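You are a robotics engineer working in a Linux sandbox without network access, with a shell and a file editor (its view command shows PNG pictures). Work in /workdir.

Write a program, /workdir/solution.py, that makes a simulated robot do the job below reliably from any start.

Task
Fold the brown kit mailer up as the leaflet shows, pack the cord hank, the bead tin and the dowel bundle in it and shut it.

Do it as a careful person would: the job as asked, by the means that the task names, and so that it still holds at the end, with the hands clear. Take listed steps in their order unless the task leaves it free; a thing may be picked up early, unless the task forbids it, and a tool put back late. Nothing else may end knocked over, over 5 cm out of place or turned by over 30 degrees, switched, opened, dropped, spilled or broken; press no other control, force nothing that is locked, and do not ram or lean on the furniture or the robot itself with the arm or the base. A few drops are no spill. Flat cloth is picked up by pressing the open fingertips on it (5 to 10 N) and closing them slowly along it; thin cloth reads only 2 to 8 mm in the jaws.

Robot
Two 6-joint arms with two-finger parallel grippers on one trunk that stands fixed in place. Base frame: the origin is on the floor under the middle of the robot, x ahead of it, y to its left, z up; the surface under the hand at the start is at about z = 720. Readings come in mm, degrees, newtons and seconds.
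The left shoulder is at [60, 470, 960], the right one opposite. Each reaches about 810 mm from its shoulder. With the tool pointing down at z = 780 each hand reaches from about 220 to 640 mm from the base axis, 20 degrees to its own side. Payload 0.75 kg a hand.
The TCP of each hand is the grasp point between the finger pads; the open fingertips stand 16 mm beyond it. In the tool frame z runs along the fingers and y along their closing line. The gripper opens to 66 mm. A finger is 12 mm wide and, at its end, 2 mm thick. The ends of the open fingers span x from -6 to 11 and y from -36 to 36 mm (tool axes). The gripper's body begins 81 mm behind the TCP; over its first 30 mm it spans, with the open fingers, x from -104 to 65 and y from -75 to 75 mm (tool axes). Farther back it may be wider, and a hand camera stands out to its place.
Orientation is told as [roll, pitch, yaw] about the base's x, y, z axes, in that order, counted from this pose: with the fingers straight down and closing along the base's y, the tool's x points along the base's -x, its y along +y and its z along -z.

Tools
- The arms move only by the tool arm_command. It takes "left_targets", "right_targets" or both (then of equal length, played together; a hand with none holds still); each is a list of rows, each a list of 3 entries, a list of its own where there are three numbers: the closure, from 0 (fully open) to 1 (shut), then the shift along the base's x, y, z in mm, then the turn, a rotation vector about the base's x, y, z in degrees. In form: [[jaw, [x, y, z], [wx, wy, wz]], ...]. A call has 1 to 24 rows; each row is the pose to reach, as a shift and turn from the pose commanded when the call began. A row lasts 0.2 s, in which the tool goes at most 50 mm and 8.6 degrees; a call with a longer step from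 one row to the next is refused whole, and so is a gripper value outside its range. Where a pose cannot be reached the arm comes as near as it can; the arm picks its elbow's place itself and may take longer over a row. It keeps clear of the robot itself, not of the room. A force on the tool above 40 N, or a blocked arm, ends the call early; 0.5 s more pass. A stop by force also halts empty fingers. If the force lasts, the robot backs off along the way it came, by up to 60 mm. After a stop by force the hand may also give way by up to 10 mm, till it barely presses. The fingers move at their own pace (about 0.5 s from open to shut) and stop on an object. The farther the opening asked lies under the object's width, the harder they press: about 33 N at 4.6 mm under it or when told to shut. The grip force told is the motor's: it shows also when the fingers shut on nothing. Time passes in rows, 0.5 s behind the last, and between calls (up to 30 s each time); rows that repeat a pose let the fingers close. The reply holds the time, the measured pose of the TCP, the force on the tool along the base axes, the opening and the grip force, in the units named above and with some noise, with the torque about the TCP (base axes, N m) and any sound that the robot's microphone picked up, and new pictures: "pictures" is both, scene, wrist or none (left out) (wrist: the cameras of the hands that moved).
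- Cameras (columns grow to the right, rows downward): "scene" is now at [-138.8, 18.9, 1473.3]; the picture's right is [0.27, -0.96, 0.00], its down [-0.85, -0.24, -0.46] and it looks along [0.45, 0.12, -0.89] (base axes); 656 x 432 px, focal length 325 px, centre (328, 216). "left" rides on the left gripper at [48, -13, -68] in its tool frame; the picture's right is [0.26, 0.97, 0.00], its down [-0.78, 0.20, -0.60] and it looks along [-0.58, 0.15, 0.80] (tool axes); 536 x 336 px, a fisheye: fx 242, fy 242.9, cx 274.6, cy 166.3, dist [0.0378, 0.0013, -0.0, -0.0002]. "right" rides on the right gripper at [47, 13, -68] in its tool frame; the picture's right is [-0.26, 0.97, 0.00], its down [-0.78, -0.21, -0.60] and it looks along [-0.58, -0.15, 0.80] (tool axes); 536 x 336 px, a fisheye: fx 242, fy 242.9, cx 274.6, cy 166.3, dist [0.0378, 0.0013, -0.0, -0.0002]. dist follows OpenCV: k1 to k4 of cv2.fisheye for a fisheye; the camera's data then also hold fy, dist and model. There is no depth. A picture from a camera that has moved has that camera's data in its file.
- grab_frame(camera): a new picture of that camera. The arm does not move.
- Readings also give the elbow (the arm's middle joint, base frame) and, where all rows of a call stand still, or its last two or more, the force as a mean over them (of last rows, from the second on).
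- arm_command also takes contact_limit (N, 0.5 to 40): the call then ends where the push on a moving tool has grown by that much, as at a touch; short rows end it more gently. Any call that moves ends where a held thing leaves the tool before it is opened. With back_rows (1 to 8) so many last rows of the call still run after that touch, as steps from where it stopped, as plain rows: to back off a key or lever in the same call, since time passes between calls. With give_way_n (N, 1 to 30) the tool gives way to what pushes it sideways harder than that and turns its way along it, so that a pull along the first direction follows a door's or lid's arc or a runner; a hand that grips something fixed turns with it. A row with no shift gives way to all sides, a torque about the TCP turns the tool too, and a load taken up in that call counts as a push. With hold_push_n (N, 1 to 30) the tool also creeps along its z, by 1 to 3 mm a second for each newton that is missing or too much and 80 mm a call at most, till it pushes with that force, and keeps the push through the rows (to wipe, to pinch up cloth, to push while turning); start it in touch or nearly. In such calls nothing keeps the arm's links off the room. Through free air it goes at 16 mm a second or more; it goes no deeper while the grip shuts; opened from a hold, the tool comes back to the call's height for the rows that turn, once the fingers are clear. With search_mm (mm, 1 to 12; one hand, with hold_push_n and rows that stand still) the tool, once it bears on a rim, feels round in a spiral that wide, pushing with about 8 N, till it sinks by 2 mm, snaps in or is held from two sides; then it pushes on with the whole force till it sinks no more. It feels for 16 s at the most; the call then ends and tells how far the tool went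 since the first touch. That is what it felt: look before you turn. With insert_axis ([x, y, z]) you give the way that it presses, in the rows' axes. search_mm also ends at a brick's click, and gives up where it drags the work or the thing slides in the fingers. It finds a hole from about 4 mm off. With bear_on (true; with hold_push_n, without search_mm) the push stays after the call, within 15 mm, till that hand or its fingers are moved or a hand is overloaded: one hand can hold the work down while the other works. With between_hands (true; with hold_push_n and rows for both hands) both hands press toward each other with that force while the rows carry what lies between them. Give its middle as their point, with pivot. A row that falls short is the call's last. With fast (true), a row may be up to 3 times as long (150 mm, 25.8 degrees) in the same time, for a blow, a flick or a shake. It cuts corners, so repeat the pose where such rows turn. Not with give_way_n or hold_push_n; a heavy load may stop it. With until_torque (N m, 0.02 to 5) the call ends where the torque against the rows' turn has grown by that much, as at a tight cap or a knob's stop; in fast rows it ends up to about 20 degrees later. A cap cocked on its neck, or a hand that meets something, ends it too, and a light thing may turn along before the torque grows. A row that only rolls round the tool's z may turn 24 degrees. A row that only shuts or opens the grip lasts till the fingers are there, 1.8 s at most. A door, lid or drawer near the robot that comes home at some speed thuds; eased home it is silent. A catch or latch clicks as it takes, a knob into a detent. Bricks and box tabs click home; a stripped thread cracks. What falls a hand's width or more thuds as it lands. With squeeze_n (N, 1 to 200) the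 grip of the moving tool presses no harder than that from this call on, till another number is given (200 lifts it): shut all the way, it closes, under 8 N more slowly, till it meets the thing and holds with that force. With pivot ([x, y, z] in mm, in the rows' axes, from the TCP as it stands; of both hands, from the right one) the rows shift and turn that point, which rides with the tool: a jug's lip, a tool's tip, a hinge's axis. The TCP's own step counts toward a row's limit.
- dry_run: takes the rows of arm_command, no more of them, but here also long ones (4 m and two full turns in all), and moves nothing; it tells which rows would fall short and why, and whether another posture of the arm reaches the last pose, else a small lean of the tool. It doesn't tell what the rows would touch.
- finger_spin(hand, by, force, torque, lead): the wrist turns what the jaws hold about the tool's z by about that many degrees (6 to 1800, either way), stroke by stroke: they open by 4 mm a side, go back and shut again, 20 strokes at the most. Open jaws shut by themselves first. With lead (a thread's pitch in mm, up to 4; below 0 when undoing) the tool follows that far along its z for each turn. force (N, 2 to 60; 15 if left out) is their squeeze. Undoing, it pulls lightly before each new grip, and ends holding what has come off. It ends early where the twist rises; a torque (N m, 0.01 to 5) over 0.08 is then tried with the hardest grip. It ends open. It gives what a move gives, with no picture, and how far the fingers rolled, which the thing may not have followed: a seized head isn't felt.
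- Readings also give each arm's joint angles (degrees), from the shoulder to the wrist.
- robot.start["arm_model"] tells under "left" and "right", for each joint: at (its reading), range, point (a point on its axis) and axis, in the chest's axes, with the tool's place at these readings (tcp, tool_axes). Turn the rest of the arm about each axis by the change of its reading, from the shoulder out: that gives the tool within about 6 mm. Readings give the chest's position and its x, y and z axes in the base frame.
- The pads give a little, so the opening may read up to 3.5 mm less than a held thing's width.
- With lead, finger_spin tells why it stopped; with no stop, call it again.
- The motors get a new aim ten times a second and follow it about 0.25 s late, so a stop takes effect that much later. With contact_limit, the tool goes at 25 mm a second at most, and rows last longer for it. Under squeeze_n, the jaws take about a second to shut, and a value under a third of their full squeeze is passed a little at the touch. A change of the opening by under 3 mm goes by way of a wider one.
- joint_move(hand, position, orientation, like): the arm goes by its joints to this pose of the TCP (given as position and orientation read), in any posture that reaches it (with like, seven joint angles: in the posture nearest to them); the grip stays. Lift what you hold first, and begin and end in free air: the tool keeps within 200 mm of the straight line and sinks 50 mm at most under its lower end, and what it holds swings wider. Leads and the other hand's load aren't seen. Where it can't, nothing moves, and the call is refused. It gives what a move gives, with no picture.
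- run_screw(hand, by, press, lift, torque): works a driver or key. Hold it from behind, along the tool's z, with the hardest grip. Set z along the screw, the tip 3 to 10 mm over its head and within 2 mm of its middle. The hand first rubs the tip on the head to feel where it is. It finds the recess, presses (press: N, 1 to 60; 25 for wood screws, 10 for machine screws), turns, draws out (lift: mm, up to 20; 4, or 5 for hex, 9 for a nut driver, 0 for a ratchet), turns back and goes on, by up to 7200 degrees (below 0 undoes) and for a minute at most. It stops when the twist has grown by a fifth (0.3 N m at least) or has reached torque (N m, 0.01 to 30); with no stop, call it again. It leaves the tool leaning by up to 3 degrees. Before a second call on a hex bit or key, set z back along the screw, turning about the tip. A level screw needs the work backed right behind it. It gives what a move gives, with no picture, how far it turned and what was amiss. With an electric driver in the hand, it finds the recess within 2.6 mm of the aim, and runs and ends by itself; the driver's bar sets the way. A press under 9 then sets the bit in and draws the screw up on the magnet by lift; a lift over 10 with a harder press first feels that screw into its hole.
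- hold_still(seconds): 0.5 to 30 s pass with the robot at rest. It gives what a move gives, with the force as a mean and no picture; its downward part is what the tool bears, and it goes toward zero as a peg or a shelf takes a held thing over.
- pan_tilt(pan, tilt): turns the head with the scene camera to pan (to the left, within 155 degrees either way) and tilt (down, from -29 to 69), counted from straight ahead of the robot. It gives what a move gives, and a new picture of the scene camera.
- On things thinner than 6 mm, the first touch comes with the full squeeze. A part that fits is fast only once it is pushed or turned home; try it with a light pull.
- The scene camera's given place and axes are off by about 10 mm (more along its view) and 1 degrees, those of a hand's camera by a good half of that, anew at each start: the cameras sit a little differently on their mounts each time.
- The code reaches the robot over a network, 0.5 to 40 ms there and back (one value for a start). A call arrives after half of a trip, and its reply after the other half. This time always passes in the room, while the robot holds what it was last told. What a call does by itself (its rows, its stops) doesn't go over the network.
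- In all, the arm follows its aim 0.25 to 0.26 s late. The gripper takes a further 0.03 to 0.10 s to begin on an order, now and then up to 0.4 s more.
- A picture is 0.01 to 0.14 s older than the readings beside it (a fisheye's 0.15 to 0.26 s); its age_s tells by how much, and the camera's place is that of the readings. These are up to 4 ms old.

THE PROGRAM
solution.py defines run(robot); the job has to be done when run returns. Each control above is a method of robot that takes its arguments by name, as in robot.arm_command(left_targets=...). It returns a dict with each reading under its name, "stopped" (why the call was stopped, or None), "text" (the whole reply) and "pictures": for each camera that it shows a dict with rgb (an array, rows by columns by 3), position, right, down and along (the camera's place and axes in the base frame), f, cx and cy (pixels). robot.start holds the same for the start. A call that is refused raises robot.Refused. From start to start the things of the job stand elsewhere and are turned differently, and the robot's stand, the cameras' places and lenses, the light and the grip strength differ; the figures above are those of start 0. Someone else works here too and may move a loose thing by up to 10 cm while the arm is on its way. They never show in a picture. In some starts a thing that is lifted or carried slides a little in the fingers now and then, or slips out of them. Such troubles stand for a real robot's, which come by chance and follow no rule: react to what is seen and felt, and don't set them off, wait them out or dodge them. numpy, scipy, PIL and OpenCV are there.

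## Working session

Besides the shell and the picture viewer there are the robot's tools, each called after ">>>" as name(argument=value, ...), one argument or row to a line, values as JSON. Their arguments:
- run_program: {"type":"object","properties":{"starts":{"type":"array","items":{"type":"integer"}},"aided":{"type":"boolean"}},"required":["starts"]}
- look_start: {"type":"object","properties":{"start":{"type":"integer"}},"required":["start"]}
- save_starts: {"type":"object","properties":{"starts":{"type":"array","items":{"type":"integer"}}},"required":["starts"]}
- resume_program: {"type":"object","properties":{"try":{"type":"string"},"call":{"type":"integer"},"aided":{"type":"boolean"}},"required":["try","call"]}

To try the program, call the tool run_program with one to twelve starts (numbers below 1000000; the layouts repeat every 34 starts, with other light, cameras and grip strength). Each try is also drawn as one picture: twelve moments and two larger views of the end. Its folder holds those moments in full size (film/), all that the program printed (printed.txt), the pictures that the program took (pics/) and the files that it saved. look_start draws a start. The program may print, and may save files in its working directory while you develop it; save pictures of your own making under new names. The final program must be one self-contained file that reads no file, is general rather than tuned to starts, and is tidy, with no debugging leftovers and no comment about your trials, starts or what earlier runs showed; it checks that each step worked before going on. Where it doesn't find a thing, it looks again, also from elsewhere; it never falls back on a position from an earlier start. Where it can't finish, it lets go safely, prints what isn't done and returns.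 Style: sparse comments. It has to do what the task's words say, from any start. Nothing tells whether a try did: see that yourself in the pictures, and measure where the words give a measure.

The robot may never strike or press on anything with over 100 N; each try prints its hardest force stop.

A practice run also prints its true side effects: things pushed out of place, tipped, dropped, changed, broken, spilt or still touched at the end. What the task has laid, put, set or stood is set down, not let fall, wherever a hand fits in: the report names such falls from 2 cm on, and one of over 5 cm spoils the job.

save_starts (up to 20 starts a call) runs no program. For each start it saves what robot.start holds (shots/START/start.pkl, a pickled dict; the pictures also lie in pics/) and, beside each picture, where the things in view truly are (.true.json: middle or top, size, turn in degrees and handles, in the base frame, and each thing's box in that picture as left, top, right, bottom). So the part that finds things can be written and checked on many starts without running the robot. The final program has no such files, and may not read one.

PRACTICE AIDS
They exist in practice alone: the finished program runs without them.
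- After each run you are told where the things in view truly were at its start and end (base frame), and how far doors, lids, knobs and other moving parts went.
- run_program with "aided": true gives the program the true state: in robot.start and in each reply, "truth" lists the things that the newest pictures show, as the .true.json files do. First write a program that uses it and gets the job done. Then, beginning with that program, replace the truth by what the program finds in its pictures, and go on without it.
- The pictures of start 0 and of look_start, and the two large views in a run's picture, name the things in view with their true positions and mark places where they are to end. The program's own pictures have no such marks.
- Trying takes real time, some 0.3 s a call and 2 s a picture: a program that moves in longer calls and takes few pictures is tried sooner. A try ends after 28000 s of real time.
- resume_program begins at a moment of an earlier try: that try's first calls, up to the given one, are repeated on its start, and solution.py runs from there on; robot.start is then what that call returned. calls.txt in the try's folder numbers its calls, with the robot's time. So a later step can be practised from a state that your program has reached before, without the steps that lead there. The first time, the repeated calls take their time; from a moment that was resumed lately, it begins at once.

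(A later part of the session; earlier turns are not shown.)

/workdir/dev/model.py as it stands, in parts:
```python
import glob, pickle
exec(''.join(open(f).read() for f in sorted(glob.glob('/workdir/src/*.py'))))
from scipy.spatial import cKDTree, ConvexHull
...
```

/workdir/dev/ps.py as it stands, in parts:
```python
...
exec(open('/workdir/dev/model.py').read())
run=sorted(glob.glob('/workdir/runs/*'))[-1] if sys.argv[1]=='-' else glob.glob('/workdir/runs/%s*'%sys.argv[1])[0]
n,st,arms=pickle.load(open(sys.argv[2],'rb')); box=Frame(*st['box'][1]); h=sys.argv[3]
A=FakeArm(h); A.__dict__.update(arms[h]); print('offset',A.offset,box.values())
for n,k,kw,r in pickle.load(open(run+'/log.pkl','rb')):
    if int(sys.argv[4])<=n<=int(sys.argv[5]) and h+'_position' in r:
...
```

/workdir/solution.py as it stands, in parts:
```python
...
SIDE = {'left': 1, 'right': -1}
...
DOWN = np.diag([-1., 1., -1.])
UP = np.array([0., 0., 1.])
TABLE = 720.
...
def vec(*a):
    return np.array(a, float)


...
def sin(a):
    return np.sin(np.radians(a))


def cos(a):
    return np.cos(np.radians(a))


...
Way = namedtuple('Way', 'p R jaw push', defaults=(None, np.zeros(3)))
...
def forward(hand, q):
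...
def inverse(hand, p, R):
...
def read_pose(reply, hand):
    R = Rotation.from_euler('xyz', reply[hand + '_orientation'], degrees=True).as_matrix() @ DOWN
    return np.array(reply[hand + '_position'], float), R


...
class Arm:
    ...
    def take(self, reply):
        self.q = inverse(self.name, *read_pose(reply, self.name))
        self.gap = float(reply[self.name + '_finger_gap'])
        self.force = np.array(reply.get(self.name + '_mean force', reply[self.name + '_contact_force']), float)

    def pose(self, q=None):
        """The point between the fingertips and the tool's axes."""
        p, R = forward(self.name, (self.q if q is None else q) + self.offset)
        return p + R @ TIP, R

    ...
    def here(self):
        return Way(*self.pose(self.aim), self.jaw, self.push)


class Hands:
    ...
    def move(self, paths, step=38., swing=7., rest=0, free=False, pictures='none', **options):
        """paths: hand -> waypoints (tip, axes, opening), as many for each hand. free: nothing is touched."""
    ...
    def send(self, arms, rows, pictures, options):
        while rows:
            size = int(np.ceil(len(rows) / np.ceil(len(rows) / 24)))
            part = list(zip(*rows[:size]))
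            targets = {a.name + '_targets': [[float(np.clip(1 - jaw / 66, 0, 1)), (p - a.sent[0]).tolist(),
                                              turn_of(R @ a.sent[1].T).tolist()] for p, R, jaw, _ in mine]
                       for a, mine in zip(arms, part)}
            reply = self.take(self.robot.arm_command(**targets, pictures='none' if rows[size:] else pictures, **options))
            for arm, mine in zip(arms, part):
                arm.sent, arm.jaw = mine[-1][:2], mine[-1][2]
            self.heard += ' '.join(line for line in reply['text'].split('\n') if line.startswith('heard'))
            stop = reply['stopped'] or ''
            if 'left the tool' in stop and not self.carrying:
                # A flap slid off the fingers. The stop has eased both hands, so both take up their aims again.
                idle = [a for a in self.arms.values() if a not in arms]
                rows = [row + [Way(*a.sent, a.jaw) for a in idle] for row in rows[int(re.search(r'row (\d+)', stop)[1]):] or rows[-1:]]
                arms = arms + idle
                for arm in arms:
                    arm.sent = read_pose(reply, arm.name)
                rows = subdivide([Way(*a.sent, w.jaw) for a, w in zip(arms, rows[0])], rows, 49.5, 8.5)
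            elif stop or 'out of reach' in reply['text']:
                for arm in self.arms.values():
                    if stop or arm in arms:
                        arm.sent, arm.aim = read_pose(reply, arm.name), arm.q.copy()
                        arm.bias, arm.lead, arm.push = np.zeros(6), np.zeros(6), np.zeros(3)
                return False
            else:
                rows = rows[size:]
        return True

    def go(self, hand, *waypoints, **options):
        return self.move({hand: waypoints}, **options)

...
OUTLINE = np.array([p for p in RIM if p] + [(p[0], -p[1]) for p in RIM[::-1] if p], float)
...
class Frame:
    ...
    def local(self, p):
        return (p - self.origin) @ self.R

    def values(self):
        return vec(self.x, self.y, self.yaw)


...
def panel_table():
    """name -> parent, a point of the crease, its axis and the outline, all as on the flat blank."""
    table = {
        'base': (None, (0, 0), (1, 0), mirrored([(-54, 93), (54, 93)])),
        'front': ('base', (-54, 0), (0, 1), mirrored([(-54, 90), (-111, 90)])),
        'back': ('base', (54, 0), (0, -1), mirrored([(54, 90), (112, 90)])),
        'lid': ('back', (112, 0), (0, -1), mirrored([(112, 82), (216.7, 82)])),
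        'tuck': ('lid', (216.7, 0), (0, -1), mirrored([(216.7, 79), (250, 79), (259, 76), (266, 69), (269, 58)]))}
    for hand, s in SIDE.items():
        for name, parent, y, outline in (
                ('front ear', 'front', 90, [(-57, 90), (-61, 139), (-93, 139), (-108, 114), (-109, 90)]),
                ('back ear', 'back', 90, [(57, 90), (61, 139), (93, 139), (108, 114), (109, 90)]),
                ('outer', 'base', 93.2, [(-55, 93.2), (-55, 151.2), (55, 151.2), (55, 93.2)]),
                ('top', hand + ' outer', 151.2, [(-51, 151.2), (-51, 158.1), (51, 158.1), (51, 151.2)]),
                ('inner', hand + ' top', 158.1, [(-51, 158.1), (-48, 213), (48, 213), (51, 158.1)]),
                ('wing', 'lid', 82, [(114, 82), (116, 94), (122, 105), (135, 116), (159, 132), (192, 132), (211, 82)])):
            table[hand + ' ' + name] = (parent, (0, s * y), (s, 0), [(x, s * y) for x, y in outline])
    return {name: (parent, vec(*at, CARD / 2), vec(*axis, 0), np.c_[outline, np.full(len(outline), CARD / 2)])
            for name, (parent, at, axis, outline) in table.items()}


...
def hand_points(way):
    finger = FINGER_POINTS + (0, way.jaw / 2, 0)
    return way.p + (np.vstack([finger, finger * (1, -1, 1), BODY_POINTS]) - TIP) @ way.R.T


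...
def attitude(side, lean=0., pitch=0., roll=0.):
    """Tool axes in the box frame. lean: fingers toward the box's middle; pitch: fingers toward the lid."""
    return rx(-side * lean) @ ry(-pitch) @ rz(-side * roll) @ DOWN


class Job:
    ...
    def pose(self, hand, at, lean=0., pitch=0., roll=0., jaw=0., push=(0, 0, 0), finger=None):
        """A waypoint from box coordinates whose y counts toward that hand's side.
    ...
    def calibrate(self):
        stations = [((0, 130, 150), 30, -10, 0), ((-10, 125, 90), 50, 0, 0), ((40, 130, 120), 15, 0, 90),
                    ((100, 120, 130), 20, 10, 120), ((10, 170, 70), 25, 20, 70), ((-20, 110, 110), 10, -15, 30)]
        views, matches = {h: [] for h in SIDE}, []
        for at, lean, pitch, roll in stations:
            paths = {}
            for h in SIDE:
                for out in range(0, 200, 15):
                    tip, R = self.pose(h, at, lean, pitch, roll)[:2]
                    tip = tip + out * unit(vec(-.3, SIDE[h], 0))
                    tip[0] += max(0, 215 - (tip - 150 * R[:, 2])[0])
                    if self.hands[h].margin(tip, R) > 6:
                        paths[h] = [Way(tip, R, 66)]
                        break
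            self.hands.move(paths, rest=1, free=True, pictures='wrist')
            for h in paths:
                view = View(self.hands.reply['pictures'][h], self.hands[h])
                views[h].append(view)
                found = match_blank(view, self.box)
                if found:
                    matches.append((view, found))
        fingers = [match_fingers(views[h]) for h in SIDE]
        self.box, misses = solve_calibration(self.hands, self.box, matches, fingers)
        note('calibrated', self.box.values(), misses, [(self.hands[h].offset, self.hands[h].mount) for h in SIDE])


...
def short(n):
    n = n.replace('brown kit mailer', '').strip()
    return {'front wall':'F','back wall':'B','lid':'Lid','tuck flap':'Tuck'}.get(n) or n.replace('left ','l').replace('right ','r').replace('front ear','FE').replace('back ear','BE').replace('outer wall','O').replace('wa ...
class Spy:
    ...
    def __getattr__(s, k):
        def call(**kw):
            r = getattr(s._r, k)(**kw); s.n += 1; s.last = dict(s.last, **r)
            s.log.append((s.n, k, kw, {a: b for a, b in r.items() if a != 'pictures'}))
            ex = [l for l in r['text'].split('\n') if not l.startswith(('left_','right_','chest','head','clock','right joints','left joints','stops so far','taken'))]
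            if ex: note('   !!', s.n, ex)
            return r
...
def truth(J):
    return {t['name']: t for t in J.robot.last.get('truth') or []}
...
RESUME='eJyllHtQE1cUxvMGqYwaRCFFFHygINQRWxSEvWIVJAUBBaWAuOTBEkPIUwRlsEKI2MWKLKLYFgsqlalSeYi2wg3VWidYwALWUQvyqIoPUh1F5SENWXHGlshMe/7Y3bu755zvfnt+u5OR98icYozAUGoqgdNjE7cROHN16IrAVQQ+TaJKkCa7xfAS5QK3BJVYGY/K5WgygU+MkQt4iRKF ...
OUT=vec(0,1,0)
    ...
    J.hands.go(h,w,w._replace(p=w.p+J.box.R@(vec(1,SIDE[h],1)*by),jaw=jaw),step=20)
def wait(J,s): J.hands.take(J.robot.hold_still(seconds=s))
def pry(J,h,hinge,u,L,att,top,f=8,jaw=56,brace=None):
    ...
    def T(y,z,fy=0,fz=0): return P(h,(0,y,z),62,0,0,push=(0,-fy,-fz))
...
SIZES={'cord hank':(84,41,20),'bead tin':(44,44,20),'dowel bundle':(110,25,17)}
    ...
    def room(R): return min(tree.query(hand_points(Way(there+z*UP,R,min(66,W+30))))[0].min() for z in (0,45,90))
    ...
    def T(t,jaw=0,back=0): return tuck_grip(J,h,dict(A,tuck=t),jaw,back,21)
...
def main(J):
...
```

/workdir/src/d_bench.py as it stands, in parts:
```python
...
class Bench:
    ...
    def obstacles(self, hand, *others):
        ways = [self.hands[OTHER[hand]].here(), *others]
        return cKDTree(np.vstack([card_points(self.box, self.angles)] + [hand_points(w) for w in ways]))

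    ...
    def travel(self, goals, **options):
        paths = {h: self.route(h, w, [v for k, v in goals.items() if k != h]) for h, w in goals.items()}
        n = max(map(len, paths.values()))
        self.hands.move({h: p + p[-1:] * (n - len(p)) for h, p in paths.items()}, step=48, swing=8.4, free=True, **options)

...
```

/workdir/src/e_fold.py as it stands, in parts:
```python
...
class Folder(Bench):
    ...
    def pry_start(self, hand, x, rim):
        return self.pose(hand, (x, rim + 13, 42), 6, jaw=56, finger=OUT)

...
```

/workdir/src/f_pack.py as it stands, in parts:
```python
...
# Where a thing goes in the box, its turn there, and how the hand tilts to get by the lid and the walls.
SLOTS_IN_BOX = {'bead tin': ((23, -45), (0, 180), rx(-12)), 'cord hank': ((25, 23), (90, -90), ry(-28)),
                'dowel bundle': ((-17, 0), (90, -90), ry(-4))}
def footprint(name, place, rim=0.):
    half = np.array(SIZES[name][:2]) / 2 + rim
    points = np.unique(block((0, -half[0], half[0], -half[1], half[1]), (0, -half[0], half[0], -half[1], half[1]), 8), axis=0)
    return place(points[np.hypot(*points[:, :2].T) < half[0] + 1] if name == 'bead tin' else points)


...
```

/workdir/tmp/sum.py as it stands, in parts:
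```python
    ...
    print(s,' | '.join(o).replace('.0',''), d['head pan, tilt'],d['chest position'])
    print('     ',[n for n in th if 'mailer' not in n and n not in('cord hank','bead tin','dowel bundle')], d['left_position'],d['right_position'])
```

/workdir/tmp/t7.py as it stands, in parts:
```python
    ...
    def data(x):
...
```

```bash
                margin = min(arm.margin(w.p, w.R) for w in ways)
                if margin > 3:
                    clear = obstacles.query(np.vstack([hand_points(w) for w in ways]).reshape(-1, 3)[
                        np.vstack([hand_points(w) for w in ways])[:, 2] > TABLE + 25], distance_upper_bound=30)[0].min()
                    ends.append((min(margin, 9) + 2 * min(clear, 9) - .1 * abs(along), along, way._replace(jaw=0), above))

        def plan():
            options = [(worth + value - .02 * np.abs(arm.joints(*grip[:2]) - arm.joints(*way[:2])).max(), grip, (way, above))
                       for worth, along, _, grip in self.grips(hand, name, {end[1] for end in ends})
                       for value, same, way, above in ends if same == along]
            if not options:
                raise Trouble('the %s is out of reach' % name)
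            return max(options, key=lambda option: option[0])[1:]

        self.put(hand, name, *self.take(hand, name, plan))
        self.places[name] = Frame(*centre[:2], self.box.yaw + yaws[0])

    def park(self, name, busy):
        """Sets a thing down where the work does not need the table. busy: points that have to stay free."""
        hand = self.hand_for(name)
        arm = self.hands[hand]

        def plan():
            place = self.places[name]
            clutter = self.clutter[cKDTree(footprint(name, place, 22)).query(self.clutter)[0] > 8]
            others = [footprint(n, p, 10) for n, p in self.places.items() if n != name]
            free = cKDTree(np.vstack([busy, clutter] + others))
            spots = []
            for x in np.arange(270, 570, 10.):
                for y in np.arange(170, 430, 10.) * SIDE[hand]:
                    for yaw in (0, 45, 90, 135) if name != 'bead tin' else (0,):
                        points = footprint(name, Frame(x, y, yaw))
                        room = min(free.query(points)[0].min(), self.far + 8 - points[:, 0].max(), points[:, 0].min() - 245)
                        stretch = np.linalg.norm((shoulder(hand) - (x, y, 0))[:2])
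                        spots.append((min(room, 16) - .01 * np.hypot(x - place.x, y - place.y) - .1 * max(0, stretch - 530), x, y, yaw))
            grips = self.grips(hand, name, range(-32, 33, 8))
            for _, along, grip_yaw, grip in sorted(grips, key=lambda g: .1 * abs(g[1]) - g[0])[:12]:
                for _, x, y, yaw in sorted(spots, reverse=True)[:6]:
                    turns = [yaw, yaw + 180] if name != 'bead tin' else [grip_yaw + t for t in (0, 30, -30, 60, -60)]
                    for to in sorted(turns, key=lambda t: abs(wrap(t - grip_yaw))):
                        swing = rz(to - grip_yaw)
                        way = Way(vec(x, y, TABLE + .5) + swing @ (grip.p - place.origin), swing @ grip.R, 0)
                        if min(arm.margin(way.p + z * UP, way.R) for z in (0, 45)) > 4:
                            return grip, (way, Frame(x, y, yaw))
            raise Trouble('the %s cannot be moved out of the way' % name)

        way, place = self.take(hand, name, plan)
        self.put(hand, name, way, 42 * UP)
        self.places[name] = place
E
cat > src/g_job.py <<'E'


# ---------------------------------------------------------------- the job

class Job(Packer):
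    def ensure(self, what, done, act, *panels, tries=4):
        """Does a step, and again, till the pictures show it done."""
        for _ in range(tries):
            if done():
                return
            try:
                act()
            except (Trouble, self.robot.Refused) as trouble:
                print('%s: %s' % (what, trouble))
                self.withdraw()
            self.observe(*panels)
        if not done():
            raise Trouble('could not ' + what)

    def within(self, low, high, *panels):
        return lambda: all(low <= self.angles[name] <= high for name in panels)

    def slide_to(self, goal):
        self.ensure('slide the mailer into place', lambda: (np.abs(self.box.values() - goal.values()) < (12, 14, 5)).all(),
                    lambda: self.drag(goal))

    def set_up(self):
        for last in (False, False, True):
            try:
                views = self.calibrate()
                break
            except Trouble:
                if last:
                    raise
        self.survey(views)
        y = np.clip(self.box.y, -20, 20)
        self.stands = Frame(np.clip(self.box.x, 318, 345), y, 0), Frame(402, y, 0)

    def clear_table(self):
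        first, second = self.stands
        blank = np.vstack([card_points(Frame(0, 0, 0), {}) - TABLE * UP]) * (1, 1, 0)
        busy = [Frame(*(self.box.values() * (1 - f) + first.values() * f))(blank[::3]) for f in np.linspace(0, 1, 6)]
        busy += [second(block((0, -150, 70, -240, 240), (0, -150, 70, -240, 240))), first(block((0, 140, 205, -175, 0), (0, 140, 205, -175, 0)))]
        busy = np.vstack(busy)
        tree = cKDTree(busy)
        for name in sorted(SIZES, key=lambda name: -SIZES[name][0]):
            def clear():
                place = self.places[name]
                stretch = np.linalg.norm((place.origin - shoulder(self.hand_for(name)))[:2])
                return tree.query(footprint(name, place))[0].min() > 7 and stretch < 575
            self.handle(name, 'move the %s out of the way' % name, clear, lambda: self.park(name, busy))

    def handle(self, name, what, done, act):
        for _ in range(6):
            if done():
                return
            try:
                act()
            except (Trouble, self.robot.Refused) as trouble:
                print('%s: %s' % (what, trouble))
                self.withdraw()
                self.observe()
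                self.locate(name, [])
        if not done():
            raise Trouble('could not ' + what)

    def raise_walls(self):
        self.slide_to(self.stands[0])
        self.ensure('raise the back wall', self.within(77, 100, 'back'), self.raise_back, 'back', 'right wing')
        self.slide_to(self.stands[1])
        self.ensure('raise the front wall', self.within(78, 100, 'front'), self.raise_front, 'front', 'right front ear')

    def turn_in_ears(self):
        for hand in ('right', 'left'):
            ears = {wall: '%s %s ear' % (hand, wall) for wall in ('back', 'front')}
            self.ensure('turn in the %s ears' % hand, self.within(74, 100, *ears.values()),
                        lambda: self.turn_ears(hand, [wall for wall, ear in ears.items() if self.angles[ear] < 74]), *ears.values())

    def roll_sides(self):
        for hand in ('right', 'left'):
            parts = [hand + ' ' + part for part in ('outer', 'top', 'inner')]
            self.slide_to(self.stands[1])
            self.ensure('roll the %s wall' % hand, self.within(75, 105, *parts), lambda: self.roll_side(hand), *parts, tries=5)

    def packed(self, name):
        return (np.abs(self.box.local(self.places[name].origin)[:2]) < (48, 78)).all()

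    def pack_things(self):
        for name in SLOTS_IN_BOX:
            self.handle(name, 'pack the ' + name, lambda: self.packed(name), lambda: (self.pack(name), self.observe()))

    def fold_flaps(self):
        for hand in SIDE:
            wing, tops = hand + ' wing', [157, 154, 151, 148]

            def fold():
                self.grip_front(OTHER[hand])
                if self.angles['tuck'] < 55 and self.angles[wing] < 45:
                    self.fold_tuck(hand)
                if self.angles[wing] < 88:
                    self.fold_wing(hand, tops.pop())
                self.leave_front(OTHER[hand])

            self.ensure('fold the %s and the tuck flap' % wing, lambda: self.angles[wing] >= 88 and self.angles['tuck'] >= 55,
                        fold, 'tuck', wing)

    def shut_lid(self):
        self.ensure('shut the lid', self.within(85, 97, 'lid'), lambda: self.shut('left' if self.box.yaw < 6 else 'right'), 'lid', 'tuck')

    STEPS = [('find the mailer and the things', set_up), ('clear the table', clear_table),
             ('raise the front and back walls', raise_walls), ('turn in the ears', turn_in_ears),
             ('roll the side walls', roll_sides), ('pack the things', pack_things),
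             ('fold the wings and the tuck flap', fold_flaps), ('shut the lid', shut_lid)]


def run(robot):
    job = Job(robot)
    for i, (_, step) in enumerate(Job.STEPS):
        try:
            step(job)
        except (Trouble, robot.Refused) as trouble:
            job.withdraw()
            print('Stopped: %s. Not done: %s.' % (trouble, '; '.join(what for what, _ in Job.STEPS[i:])))
            return
    print('The mailer is folded, packed and shut.')
E
rm src/d_job.py
python3 - <<'E'
s=open('/workdir/src/c_panels.py').read()
s=s.replace('''def hand_points(way):
    finger = FINGER_POINTS + (0, way.jaw / 2, 0)
    return way.p + (np.vstack([finger, finger * (1, -1, 1), BODY_POINTS]) - TIP) @ way.R.T
''','''def hand_points(way, load=None):
    """load: the size of a thing between the fingers."""
    finger = FINGER_POINTS + (0, (load[1] if load else way.jaw) / 2, 0)
    points = [finger, finger * (1, -1, 1), BODY_POINTS]
    if load:
        section = -load[0] / 2, load[0] / 2, -load[1] / 2, load[1] / 2
        points.append(TIP + block((-16, *section), (5, *section)))
    return way.p + (np.vstack(points) - TIP) @ way.R.T
''')
s=s.replace('''FINGER = [''','''SIZES = {'bead tin': (44, 44, 20), 'cord hank': (84, 41, 20), 'dowel bundle': (110, 25, 17)}
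FINGER = [''')
open('/workdir/src/c_panels.py','w').write(s)
s=open('/workdir/src/b_view.py').read()
s=s.replace('''            self.p, self.R = self.placed(arm.offset, arm.mount)

''','''            self.replaced()

    def replaced(self):
        self.p, self.R = self.placed(self.arm.offset, self.arm.mount)
        return self

''')
open('/workdir/src/b_view.py','w').write(s)
E
```

```text
(no output)
```

```bash
cd /workdir; df -h . | tail -1; cat > dev/harness.py <<'E'


import pickle, base64, zlib, traceback, sys, time
np.set_printoptions(precision=1, suppress=True, linewidth=200)
def note(*a):
    with open('out.txt', 'a') as f: print(*a, file=f)
def panel_name(n):
    n = n.replace('brown kit mailer', '').strip()
    return n.replace('outer wall', 'outer').replace('wall top', 'top').replace('inner wall', 'inner').replace(' wall', '').replace(' flap', '').replace('lid wing', 'wing')
def short(n):
    return {'front':'F','back':'B','lid':'Lid','tuck':'Tk'}.get(n) or n.replace('left ','l').replace('right ','r').replace('front ear','FE').replace('back ear','BE').replace('outer','O').replace('top','T').replace('inner','I').replace('wing','W')
def print(*a):
    note('PRINT', *a); sys.stdout.write(' '.join(map(str, a)) + '\n')
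class Spy:
    def __init__(s, robot):
        s._r, s.start, s.Refused, s.n, s.log, s.truth, s.J, s.clock = robot, robot.start, robot.Refused, 0, [], {}, None, 0
        s.see(robot.start)
    def see(s, r):
        for t in r.get('truth') or []: s.truth[t['name']] = dict(t, call=s.n)
    def __getattr__(s, k):
        def call(**kw):
            r = getattr(s._r, k)(**kw); s.n += 1; s.see(r); s.clock = r.get('clock', s.clock)
            f, where = sys._getframe(1), []
            while f:
                if f.f_code.co_name not in ('send','move','go','call','run','<lambda>','<module>','<listcomp>','ensure','handle','wait','look','dev_run') and f.f_code.co_filename == sys._getframe(0).f_code.co_filename: where.append('%s:%d' % (f.f_code.co_name, f.f_lineno))
                f = f.f_back
            J, tips = s.J, {}
            if J and J.box and 'left_position' in r:
                for h in SIDE:
                    a = J.hands[h]; tips[h] = (J.box.local(a.pose(inverse(h, *read_pose(r, h)))[0]), J.box.local(a.pose(a.aim)[0]), np.array(r.get(h + '_mean force', r[h + '_contact_force'])) @ J.box.R, r[h + '_finger_gap'], h + '_targets' in kw)
            ex = [l for l in r['text'].split('\n') if not l.startswith(('left_','right_','chest','head','clock','right joints','left joints','stops so far','taken','picture'))]
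            s.log.append(dict(n=s.n, k=k, where=where, tips=tips, ex=ex, truth={t['name']: t for t in r.get('truth') or []}, clock=s.clock, box=J.box.values() if J and J.box else None))
            if ex and any(ex): note('   !!', s.n, where[:3], ex)
            return r
        return call
def pack_view(v):
    d = {k: x for k, x in v.__dict__.items() if k not in ('rgb', 'red', 'brown', 'arm', 'data') and not k.startswith('_')}
    d['arm'] = dict(v.arm.__dict__) if v.arm else None
    d['data'] = dict(v.data, rgb=cv2.imencode('.png', np.asarray(v.data['rgb'], np.uint8))[1])
    return d
class Dev(Job):
    shift, stage = np.zeros(3), 0
    def true_box(s):
        t = s.robot.truth.get('brown kit mailer')
        return None if t is None else vec(t['centre'][0], t['centre'][1], t['yaw'] + 90) + s.shift
    def true_angles(s, since=6):
        return {panel_name(n): t['now'] for n, t in s.robot.truth.items() if 'now' in t and 'mailer' in n and t['call'] >= s.robot.n - since}
    def true_place(s, name):
        t = s.robot.truth.get(name)
        return None if t is None else vec(t['centre'][0], t['centre'][1], t['yaw']) + s.shift
    def record(s, kind, views, **more):
        pickle.dump(dict(views=[pack_view(v) for v in views], truth=s.robot.truth, n=s.robot.n, shift=s.shift, box=s.box.values(), angles=dict(s.angles),
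                         places={k: p.values() for k, p in s.places.items()}, hands={h: dict(s.hands[h].__dict__) for h in SIDE}, scene_pose=s.scene_pose, **more),
                    open('%s_%03d.pkl' % (kind, s.robot.n), 'wb'))
    def calibrate(s):
        views = Job.calibrate(s)
        s.shift = np.zeros(3)
        if s.true_box() is not None: s.shift = s.box.values() - s.true_box()
        note('calibrated', s.box.values(), 'shift', s.shift)
        return views
    def fit(s, views, changed):
        s.record('box', views, changed=changed)
        true = s.true_angles()
        if 'b' in SEEING:
            t0 = time.process_time(); box, angles = Job.fit(s, views, changed); t0 = time.process_time() - t0
            note('%3d seen' % s.robot.n, box.values(), 'err', box.values() - s.true_box() if s.robot.truth else '', '%.1fs' % t0,
                 ' '.join('%s=%.0f%s' % (short(k), a, '(%.0f)' % true[k] if k in true else '') for k, a in angles.items() if k in changed or abs(a - true.get(k, a)) > 4))
            return box, angles
        angles = dict(s.angles, **true)
        note('%3d true' % s.robot.n, s.true_box(), ' '.join('%s=%.0f' % (short(k), a) for k, a in angles.items() if k in changed or (k in true and abs(a - s.angles[k]) > 2)), 'unseen:', [short(k) for k in changed if k not in true])
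        return Frame(*s.true_box()), angles
    def observe(s, *changed, hands=SIDE):
        Job.observe(s, *changed, hands=hands)
        if len(hands) == 2: s.checkpoint()
    def survey(s, views):
        if 'i' in SEEING:
            s.record('survey0', views); Job.survey(s, views)
            for name in SIZES: note('   survey', name, s.places[name].values(), s.true_place(name))
            return
        for h in SIDE: views += s.views({h: Way(vec(340, 270 * SIDE[h], 980), attitude(SIDE[h], 0, 0, 0), 66)})
        views.append(s.look_down()); s.record('survey', views)
        for name in SIZES: s.places[name] = Frame(*s.true_place(name))
        s.clutter = np.array([(327, 500, TABLE)] + [(*(t['centre'][:2] + s.shift[:2]), TABLE) for n, t in s.robot.truth.items() if 'peg' in n])
        s.far = max(s.far, max(footprint(n, p)[:, 0].max() for n, p in s.places.items()))
    def locate(s, name, views):
        if 'i' in SEEING:
            s.record('thing', views, name=name); Job.locate(s, name, views)
            note('%3d locate' % s.robot.n, name, s.places[name].values(), s.true_place(name)); return
        views = views or [s.look_down()]
        s.record('thing', views, name=name); s.places[name] = Frame(*s.true_place(name)); note('%3d place' % s.robot.n, name, s.places[name].values())
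    def checkpoint(s):
        s.robot.saved[s.robot.n] = zlib.compress(pickle.dumps(freeze({k: v for k, v in s.__dict__.items() if k not in ('robot', 'hands')}) | {'arms': {h: s.hands[h].__dict__ for h in SIDE}, 'TRUTH': s.robot.truth}))
        pickle.dump(s.robot.saved, open('cps.pkl', 'wb'))
def freeze(o):
    if isinstance(o, Frame): return ('FRAME', o.values())
    if isinstance(o, dict): return {k: freeze(v) for k, v in o.items()}
    if isinstance(o, tuple): return tuple(freeze(v) for v in o)
    return o
def thaw(o):
    if isinstance(o, tuple) and len(o) == 2 and isinstance(o[0], str) and o[0] == 'FRAME': return Frame(*o[1])
    if isinstance(o, dict): return {k: thaw(v) for k, v in o.items()}
    if isinstance(o, tuple): return tuple(thaw(v) for v in o)
    return o
def run(robot):
    if RESUME: robot.start['pictures'] = {h: dict(position=[0,0,0], right=[1,0,0], down=[0,1,0], along=[0,0,1]) for h in SIDE}
    spy = Spy(robot); spy.saved = {}; J = spy.J = Dev(spy); t0 = time.time()
    if RESUME:
        spy.n = RESUME[0]; st = pickle.loads(zlib.decompress(base64.b64decode(RESUME[1])))
        for h in SIDE: J.hands[h].__dict__.update(st['arms'][h])
        spy.truth = dict(st.pop('TRUTH'), **spy.truth); del st['arms']; J.__dict__.update(thaw(st))
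    try:
        if 'main' in globals(): main(J)
        else:
            for J.stage in range(J.stage, min(LAST + 1, len(Job.STEPS))):
                note('== %s  call %d clock %.0f real %.0f' % (Job.STEPS[J.stage][0], spy.n, spy.clock, time.time() - t0))
                Job.STEPS[J.stage][1](J)
                if J.stage == 0: J.stage = 1; J.checkpoint()
            note('== END call %d clock %.0f real %.0f' % (spy.n, spy.clock, time.time() - t0))
    except Trouble as t: note('GAVE UP', t)
    except Exception: note(traceback.format_exc())
    pickle.dump(spy.log, open('log.pkl', 'wb'))
E
cat > mk.py <<'E'
#!/usr/bin/env python3
"mk.py final | mk.py [see=bi] [last=7] [exp=x1] [from=063:120]"
import sys,glob,base64,pickle,py_compile
s=''.join(open(f).read() for f in sorted(glob.glob('/workdir/src/*.py')))
if sys.argv[1:]!=['final']:
    o=dict(a.split('=') for a in sys.argv[1:]); r=None
    if 'from' in o:
        run,call=o['from'].split(':'); d=glob.glob('/workdir/runs/%s*'%run)[0]; cps=pickle.load(open(d+'/cps.pkl','rb'))
        if int(call) not in cps: sys.exit('checkpoints: %s'%sorted(cps))
        r=int(call),base64.b64encode(cps[int(call)]).decode()
    s+=open('/workdir/dev/harness.py').read()+'RESUME=%r\nSEEING=%r\nLAST=%s\n'%(r,o.get('see',''),o.get('last',9))
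    if 'exp' in o: s+=open('/workdir/dev/%s.py'%o['exp']).read()
open('/workdir/solution.py','w').write(s); py_compile.compile('/workdir/solution.py',doraise=True)
E
cat > dev/lg.py <<'E'
#!/usr/bin/env python3
"lg.py run from to [angles regex]: call by call"
import sys,glob,pickle,re,numpy as np
np.set_printoptions(precision=1,suppress=True,linewidth=200)
src=open('/workdir/dev/harness.py').read(); exec(src[src.index('def panel_name'):src.index('def print')])
d=sorted(glob.glob('/workdir/runs/%s*'%sys.argv[1]))[-1]; a,b=int(sys.argv[2]),int(sys.argv[3]); pat=sys.argv[4] if len(sys.argv)>4 else '.'
for e in pickle.load(open(d+'/log.pkl','rb')):
    if not a<=e['n']<=b: continue
    s='%d %s'%(e['n'],'<'.join(w if i==0 or 1 else w for i,w in enumerate([w for w in e['where'] if not w.startswith(('reach','views','lift'))][:1])))
    for h,(p,aim,f,gap,moved) in e['tips'].items():
        if moved or e['k']=='hold_still': s+=' %s(%.0f %.0f %.1f)e(%.0f %.0f %.0f)f(%.0f %.0f %.0f)g%.0f'%(h[0].upper(),*p,*(p-aim),*f,gap)
    t=e['truth'].get('brown kit mailer')
    if t: s+=' box %d %d %d %d/%d'%(*t['centre'],t['yaw']+90,t['tilt'])
    for n,t in sorted(e['truth'].items()):
        k=short(panel_name(n)) if 'now' in t else ''.join(w[0] for w in n.split())
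        if 'now' in t and re.fullmatch(pat,k) and abs(t['now'])>.6: s+=' %s=%.0f'%(k,t['now'])
        elif 'now' not in t and pat!='.' and re.fullmatch(pat,k): s+=' %s=%s'%(k,(*map(int,t['centre']),int(t['yaw']),int(t['tilt'])))
    print(s,*[x for x in e['ex'] if x])
E
cat > dev/dry.py <<'E'
# offline pass over layouts: ideal arms, no contact; reports reach problems and clearances
import sys,pickle,glob,json,time,traceback
exec(''.join(open(f).read() for f in sorted(glob.glob('/workdir/src/*.py'))))
np.set_printoptions(precision=1,suppress=True,linewidth=200)
class Fake:
    Refused=KeyError
    def __init__(s,st): s.start=st; s.r=dict(st); s.clock=0; s.n=0; s.out=[]; s.stuck={}
    def arm_command(s,**kw):
        J=s.J; f=sys._getframe(1); names=[]
        while f: names.append(f.f_code.co_name); loc=f.f_locals if f.f_code.co_name in('take','put') else locals().get('loc'); f=f.f_back
        for h in SIDE:
            a=J.hands[h]; p,R=forward(h,a.aim); s.r[h+'_position']=p; s.r[h+'_orientation']=Rotation.from_matrix(R@DOWN).as_euler('xyz',degrees=True)
            if h+'_targets' in kw:
                g=66*(1-kw[h+'_targets'][-1][0]); n=len(kw[h+'_targets'])
                if g<.5: g=SIZES[loc['name']][1] if loc else 8.4 if 'roll_side' in names else 2.8
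                s.r[h+'_finger_gap']=g
        s.clock+=.5+.2*n; s.n+=1; who=[x for x in names if x not in('send','move','go','reach','lift','travel','views','hold')][0]
        P=[hand_points(J.hands[h].here()) for h in SIDE]; d=cKDTree(P[0]).query(P[1],distance_upper_bound=40)[0].min()
        if d<18: s.out.append('%s hands %.0f'%(who,d))
        for h,p in zip(SIDE,P):
            d=np.hypot(np.maximum(p[:,0]-150,0),np.maximum(p[:,2]-895,0)).min()
            if d<14: s.out.append('%s %s deck %.0f'%(who,h,d))
        return dict(s.r,stopped=None,text='',pictures={h:None for h in SIDE})
    def hold_still(s,seconds): s.clock+=seconds; return dict(s.r,stopped=None,text='')
class Dry(Job):
    def views(s,goals): s.travel(goals); return []
    def look_down(s): return None
    def fit(s,views,changed): return s.box,s.angles
    def locate(s,name,views): pass
    def route(s,hand,goal,others):
        path=Job.route(s,hand,goal,others); ob=s.obstacles(hand,*others); load=SIZES.get(s.hands.carrying) if s.hands[hand].jaw<1 else None
        r=[s.room([w],ob,15,load) for w in [s.hands[hand].here()]+path]
        if min(r)<min(7,r[0]-1.5,r[-1]-1.5): s.robot.out.append('route %s %s %.0f (%.0f %.0f)'%(sys._getframe(3).f_code.co_name,hand,min(r),r[0],r[-1]))
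        return path
    def pry(s,hand,x,crease,length,top,force):
        s.hands.go(hand,s.pry_start(hand,x,crease+length),*[s.pose(hand,(x,crease+length*cos(a),length*sin(a)),6,jaw=56,finger=OUT) for a in (0,top)])
    def withdraw(s): raise RuntimeError(traceback.format_exc()[-700:])
    def park(s,name,busy):
        was=s.places[name].values(); Job.park(s,name,busy); s.robot.out.append('park %s %s>%s'%(name[:4],np.int32(was),np.int32(s.places[name].values())))
    def put(s,hand,name,way,above):
        Job.put(s,hand,name,way,above)
        if VERB: print('   put',name,s.box.local(way.p),s.box.R.T@way.R[:,2],s.box.R.T@way.R[:,0])
VERB='-v' in sys.argv
for k in [int(a) for a in sys.argv[1:] if a.isdigit()] or range(34):
    st=pickle.load(open(f'/workdir/shots/{k}/start.pkl','rb')); T={}
    for f in glob.glob(f'/workdir/shots/{k}/pics/*.true.json'):
        d=json.load(open(f))
        for t in (d if isinstance(d,list) else d.get('things',d)): T[t['name']]=t
    r=Fake(st); J=r.J=Dry(r); m=T['brown kit mailer']; J.box=Frame(*m['centre'][:2],m['yaw']+90); t0=time.time()
    J.places={n:Frame(*T[n]['centre'][:2],T[n]['yaw']) for n in SIZES}
    J.clutter=np.array([(327,600,TABLE)]+[(*t['centre'][:2],TABLE) for n,t in T.items() if 'peg' in n])
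    J.far=max(580,J.box(np.c_[OUTLINE,OUTLINE[:,0]*0])[:,0].max(),max(footprint(n,p)[:,0].max() for n,p in J.places.items()))
    J.calibrate=lambda:[]; J.survey=lambda v:None
    try:
        J.hands.move({h:[Way(vec(330,330*SIDE[h],950),DOWN,66)] for h in SIDE})
        for what,step in Job.STEPS: step(J)
    except Exception as e: r.out.append('FAIL %s: %s'%(what,e if isinstance(e,(RuntimeError,Trouble)) else traceback.format_exc()[-600:]))
    print(k,'%d calls %.0f s cpu %.0f:'%(r.n,r.clock,time.time()-t0),'; '.join(dict.fromkeys(r.out)),flush=True)
E
chmod +x dev/lg.py; python3 dev/dry.py 14 -v
```

```text
/dev/vda        252G  1.8G   80G   3% /
   put dowel bundle [ 171.3 -243.     5.5] [ 0.  0. -1.] [-0.  1.  0.]
   put cord hank [183.2 217.2   5.5] [ 0.  0. -1.] [ 0. -1.  0.]
   put bead tin [112.  286.    5.5] [ 0.  0. -1.] [-1. -0.  0.]
   put bead tin [ 25.1 -46.2  12.8] [ 0.3 -0.2 -0.9] [0.9 0.1 0.3]
   put cord hank [27.8 23.  16.8] [ 0.5 -0.  -0.9] [-0.  1. -0.]
   put dowel bundle [-16.6   0.    9.4] [ 0.1  0.  -1. ] [-0.  1. -0.]
14 253 calls 550 s cpu 8: park dowe [ 479 -205  -31]>[ 510 -230   90]; park cord [ 587  211 -115]>[530 230  90]; park bead [462 215  17]>[460 300   0]; roll_side hands 11; roll_side hands 9; roll_side hands 6
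```

```bash
cd /workdir; sed -i "s/'cord hank': ((25, 23)/'cord hank': ((23, 23)/" src/f_pack.py; (python3 dev/dry.py $(seq 0 16) > tmp/d1.txt & python3 dev/dry.py $(seq 17 33) > tmp/d2.txt; wait); cat tmp/d1.txt tmp/d2.txt | sed -E 's/; roll_side hands [0-9]+//g; s/ +/ /g' | cut -c1-420
```

```text
0 239 calls 530 s cpu 6: park cord [363 245 143]>[360 300 0]
1 228 calls 529 s cpu 5: roll_side hands 11
2 251 calls 554 s cpu 7: park dowe [ 525 -220 12]>[ 540 -250 45]; park cord [417 266 -65]>[420 270 0]
3 239 calls 531 s cpu 6: park dowe [ 378 -204 -136]>[ 380 -250 0]
4 248 calls 547 s cpu 7: park cord [635 168 73]>[530 230 90]; park bead [604 278 96]>[560 320 0]
5 240 calls 535 s cpu 6: park dowe [ 461 -281 -86]>[ 460 -280 45]
6 239 calls 542 s cpu 6: park cord [506 164 173]>[510 190 90]
7 248 calls 542 s cpu 7: park dowe [ 448 -257 89]>[ 450 -290 0]; park cord [456 221 -76]>[460 260 0]
8 239 calls 538 s cpu 6: park dowe [ 435 -277 140]>[ 440 -280 0]
9 239 calls 532 s cpu 6: park dowe [ 532 -147 -83]>[ 520 -220 45]
10 251 calls 554 s cpu 7: park dowe [ 499 -254 -25]>[ 500 -250 45]; park cord [494 154 1]>[490 300 0]
11 241 calls 541 s cpu 6: park dowe [ 408 -199 103]>[ 410 -250 0]
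12 239 calls 538 s cpu 6: park dowe [ 554 -204 -41]>[ 530 -230 90]
13 238 calls 536 s cpu 6: park cord [ 517 220 -129]>[520 220 90]
14 253 calls 550 s cpu 8: park dowe [ 479 -205 -31]>[ 510 -230 90]; park cord [ 587 211 -115]>[530 230 90]; park bead [462 215 17]>[460 300 0]
15 249 calls 561 s cpu 7: park cord [ 404 172 -134]>[400 260 0]; park bead [480 22 38]>[510 190 0]
16 248 calls 546 s cpu 7: park cord [ 479 55 -109]>[510 190 90]; park bead [431 168 2]>[430 260 0]
17 237 calls 529 s cpu 6: park dowe [ 396 -259 68]>[ 400 -270 0]
18 248 calls 543 s cpu 7: park cord [483 176 139]>[510 190 90]; park bead [ 374 189 -100]>[370 260 0]
19 239 calls 537 s cpu 6: park dowe [ 344 -212 89]>[ 340 -250 0]
20 249 calls 549 s cpu 7: park cord [315 170 141]>[290 280 90]; park bead [495 84 176]>[510 190 0]
21 248 calls 542 s cpu 7: park dowe [ 330 -298 -32]>[ 330 -300 0]; park cord [464 184 1]>[510 190 90]
22 240 calls 533 s cpu 6: park dowe [ 486 -170 23]>[ 520 -220 45]
23 242 calls 548 s cpu 6: park dowe [ 438 -190 140]>[ 440 -250 0]
24 241 calls 541 s cpu 6: park cord [ 490 165 -179]>[470 260 0]
25 247 calls 545 s cpu 7: park cord [343 106 11]>[340 280 0]; park bead [357 203 9]>[430 260 0]
26 241 calls 544 s cpu 6: park dowe [ 463 -222 103]>[ 460 -250 0]
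27 240 calls 536 s cpu 6: park dowe [ 530 -124 70]>[ 520 -220 45]
28 238 calls 529 s cpu 6: park bead [403 270 175]>[400 300 0]
29 259 calls 564 s cpu 8: park dowe [ 370 -285 78]>[ 370 -280 0]; park cord [ 424 289 -149]>[420 290 0]; park bead [ 257 243 -170]>[290 290 0]
30 239 calls 549 s cpu 6: park dowe [ 479 -193 166]>[ 510 -230 90]
31 241 calls 548 s cpu 6: park cord [410 279 98]>[390 300 0]
32 247 calls 545 s cpu 7: park cord [ 580 199 -103]>[530 230 135]; park bead [309 169 80]>[310 260 0]
33 240 calls 537 s cpu 6: park dowe [ 434 -171 -32]>[ 430 -250 0]
```

```bash
cd /workdir; ./mk.py
```

```text
(no output)
```

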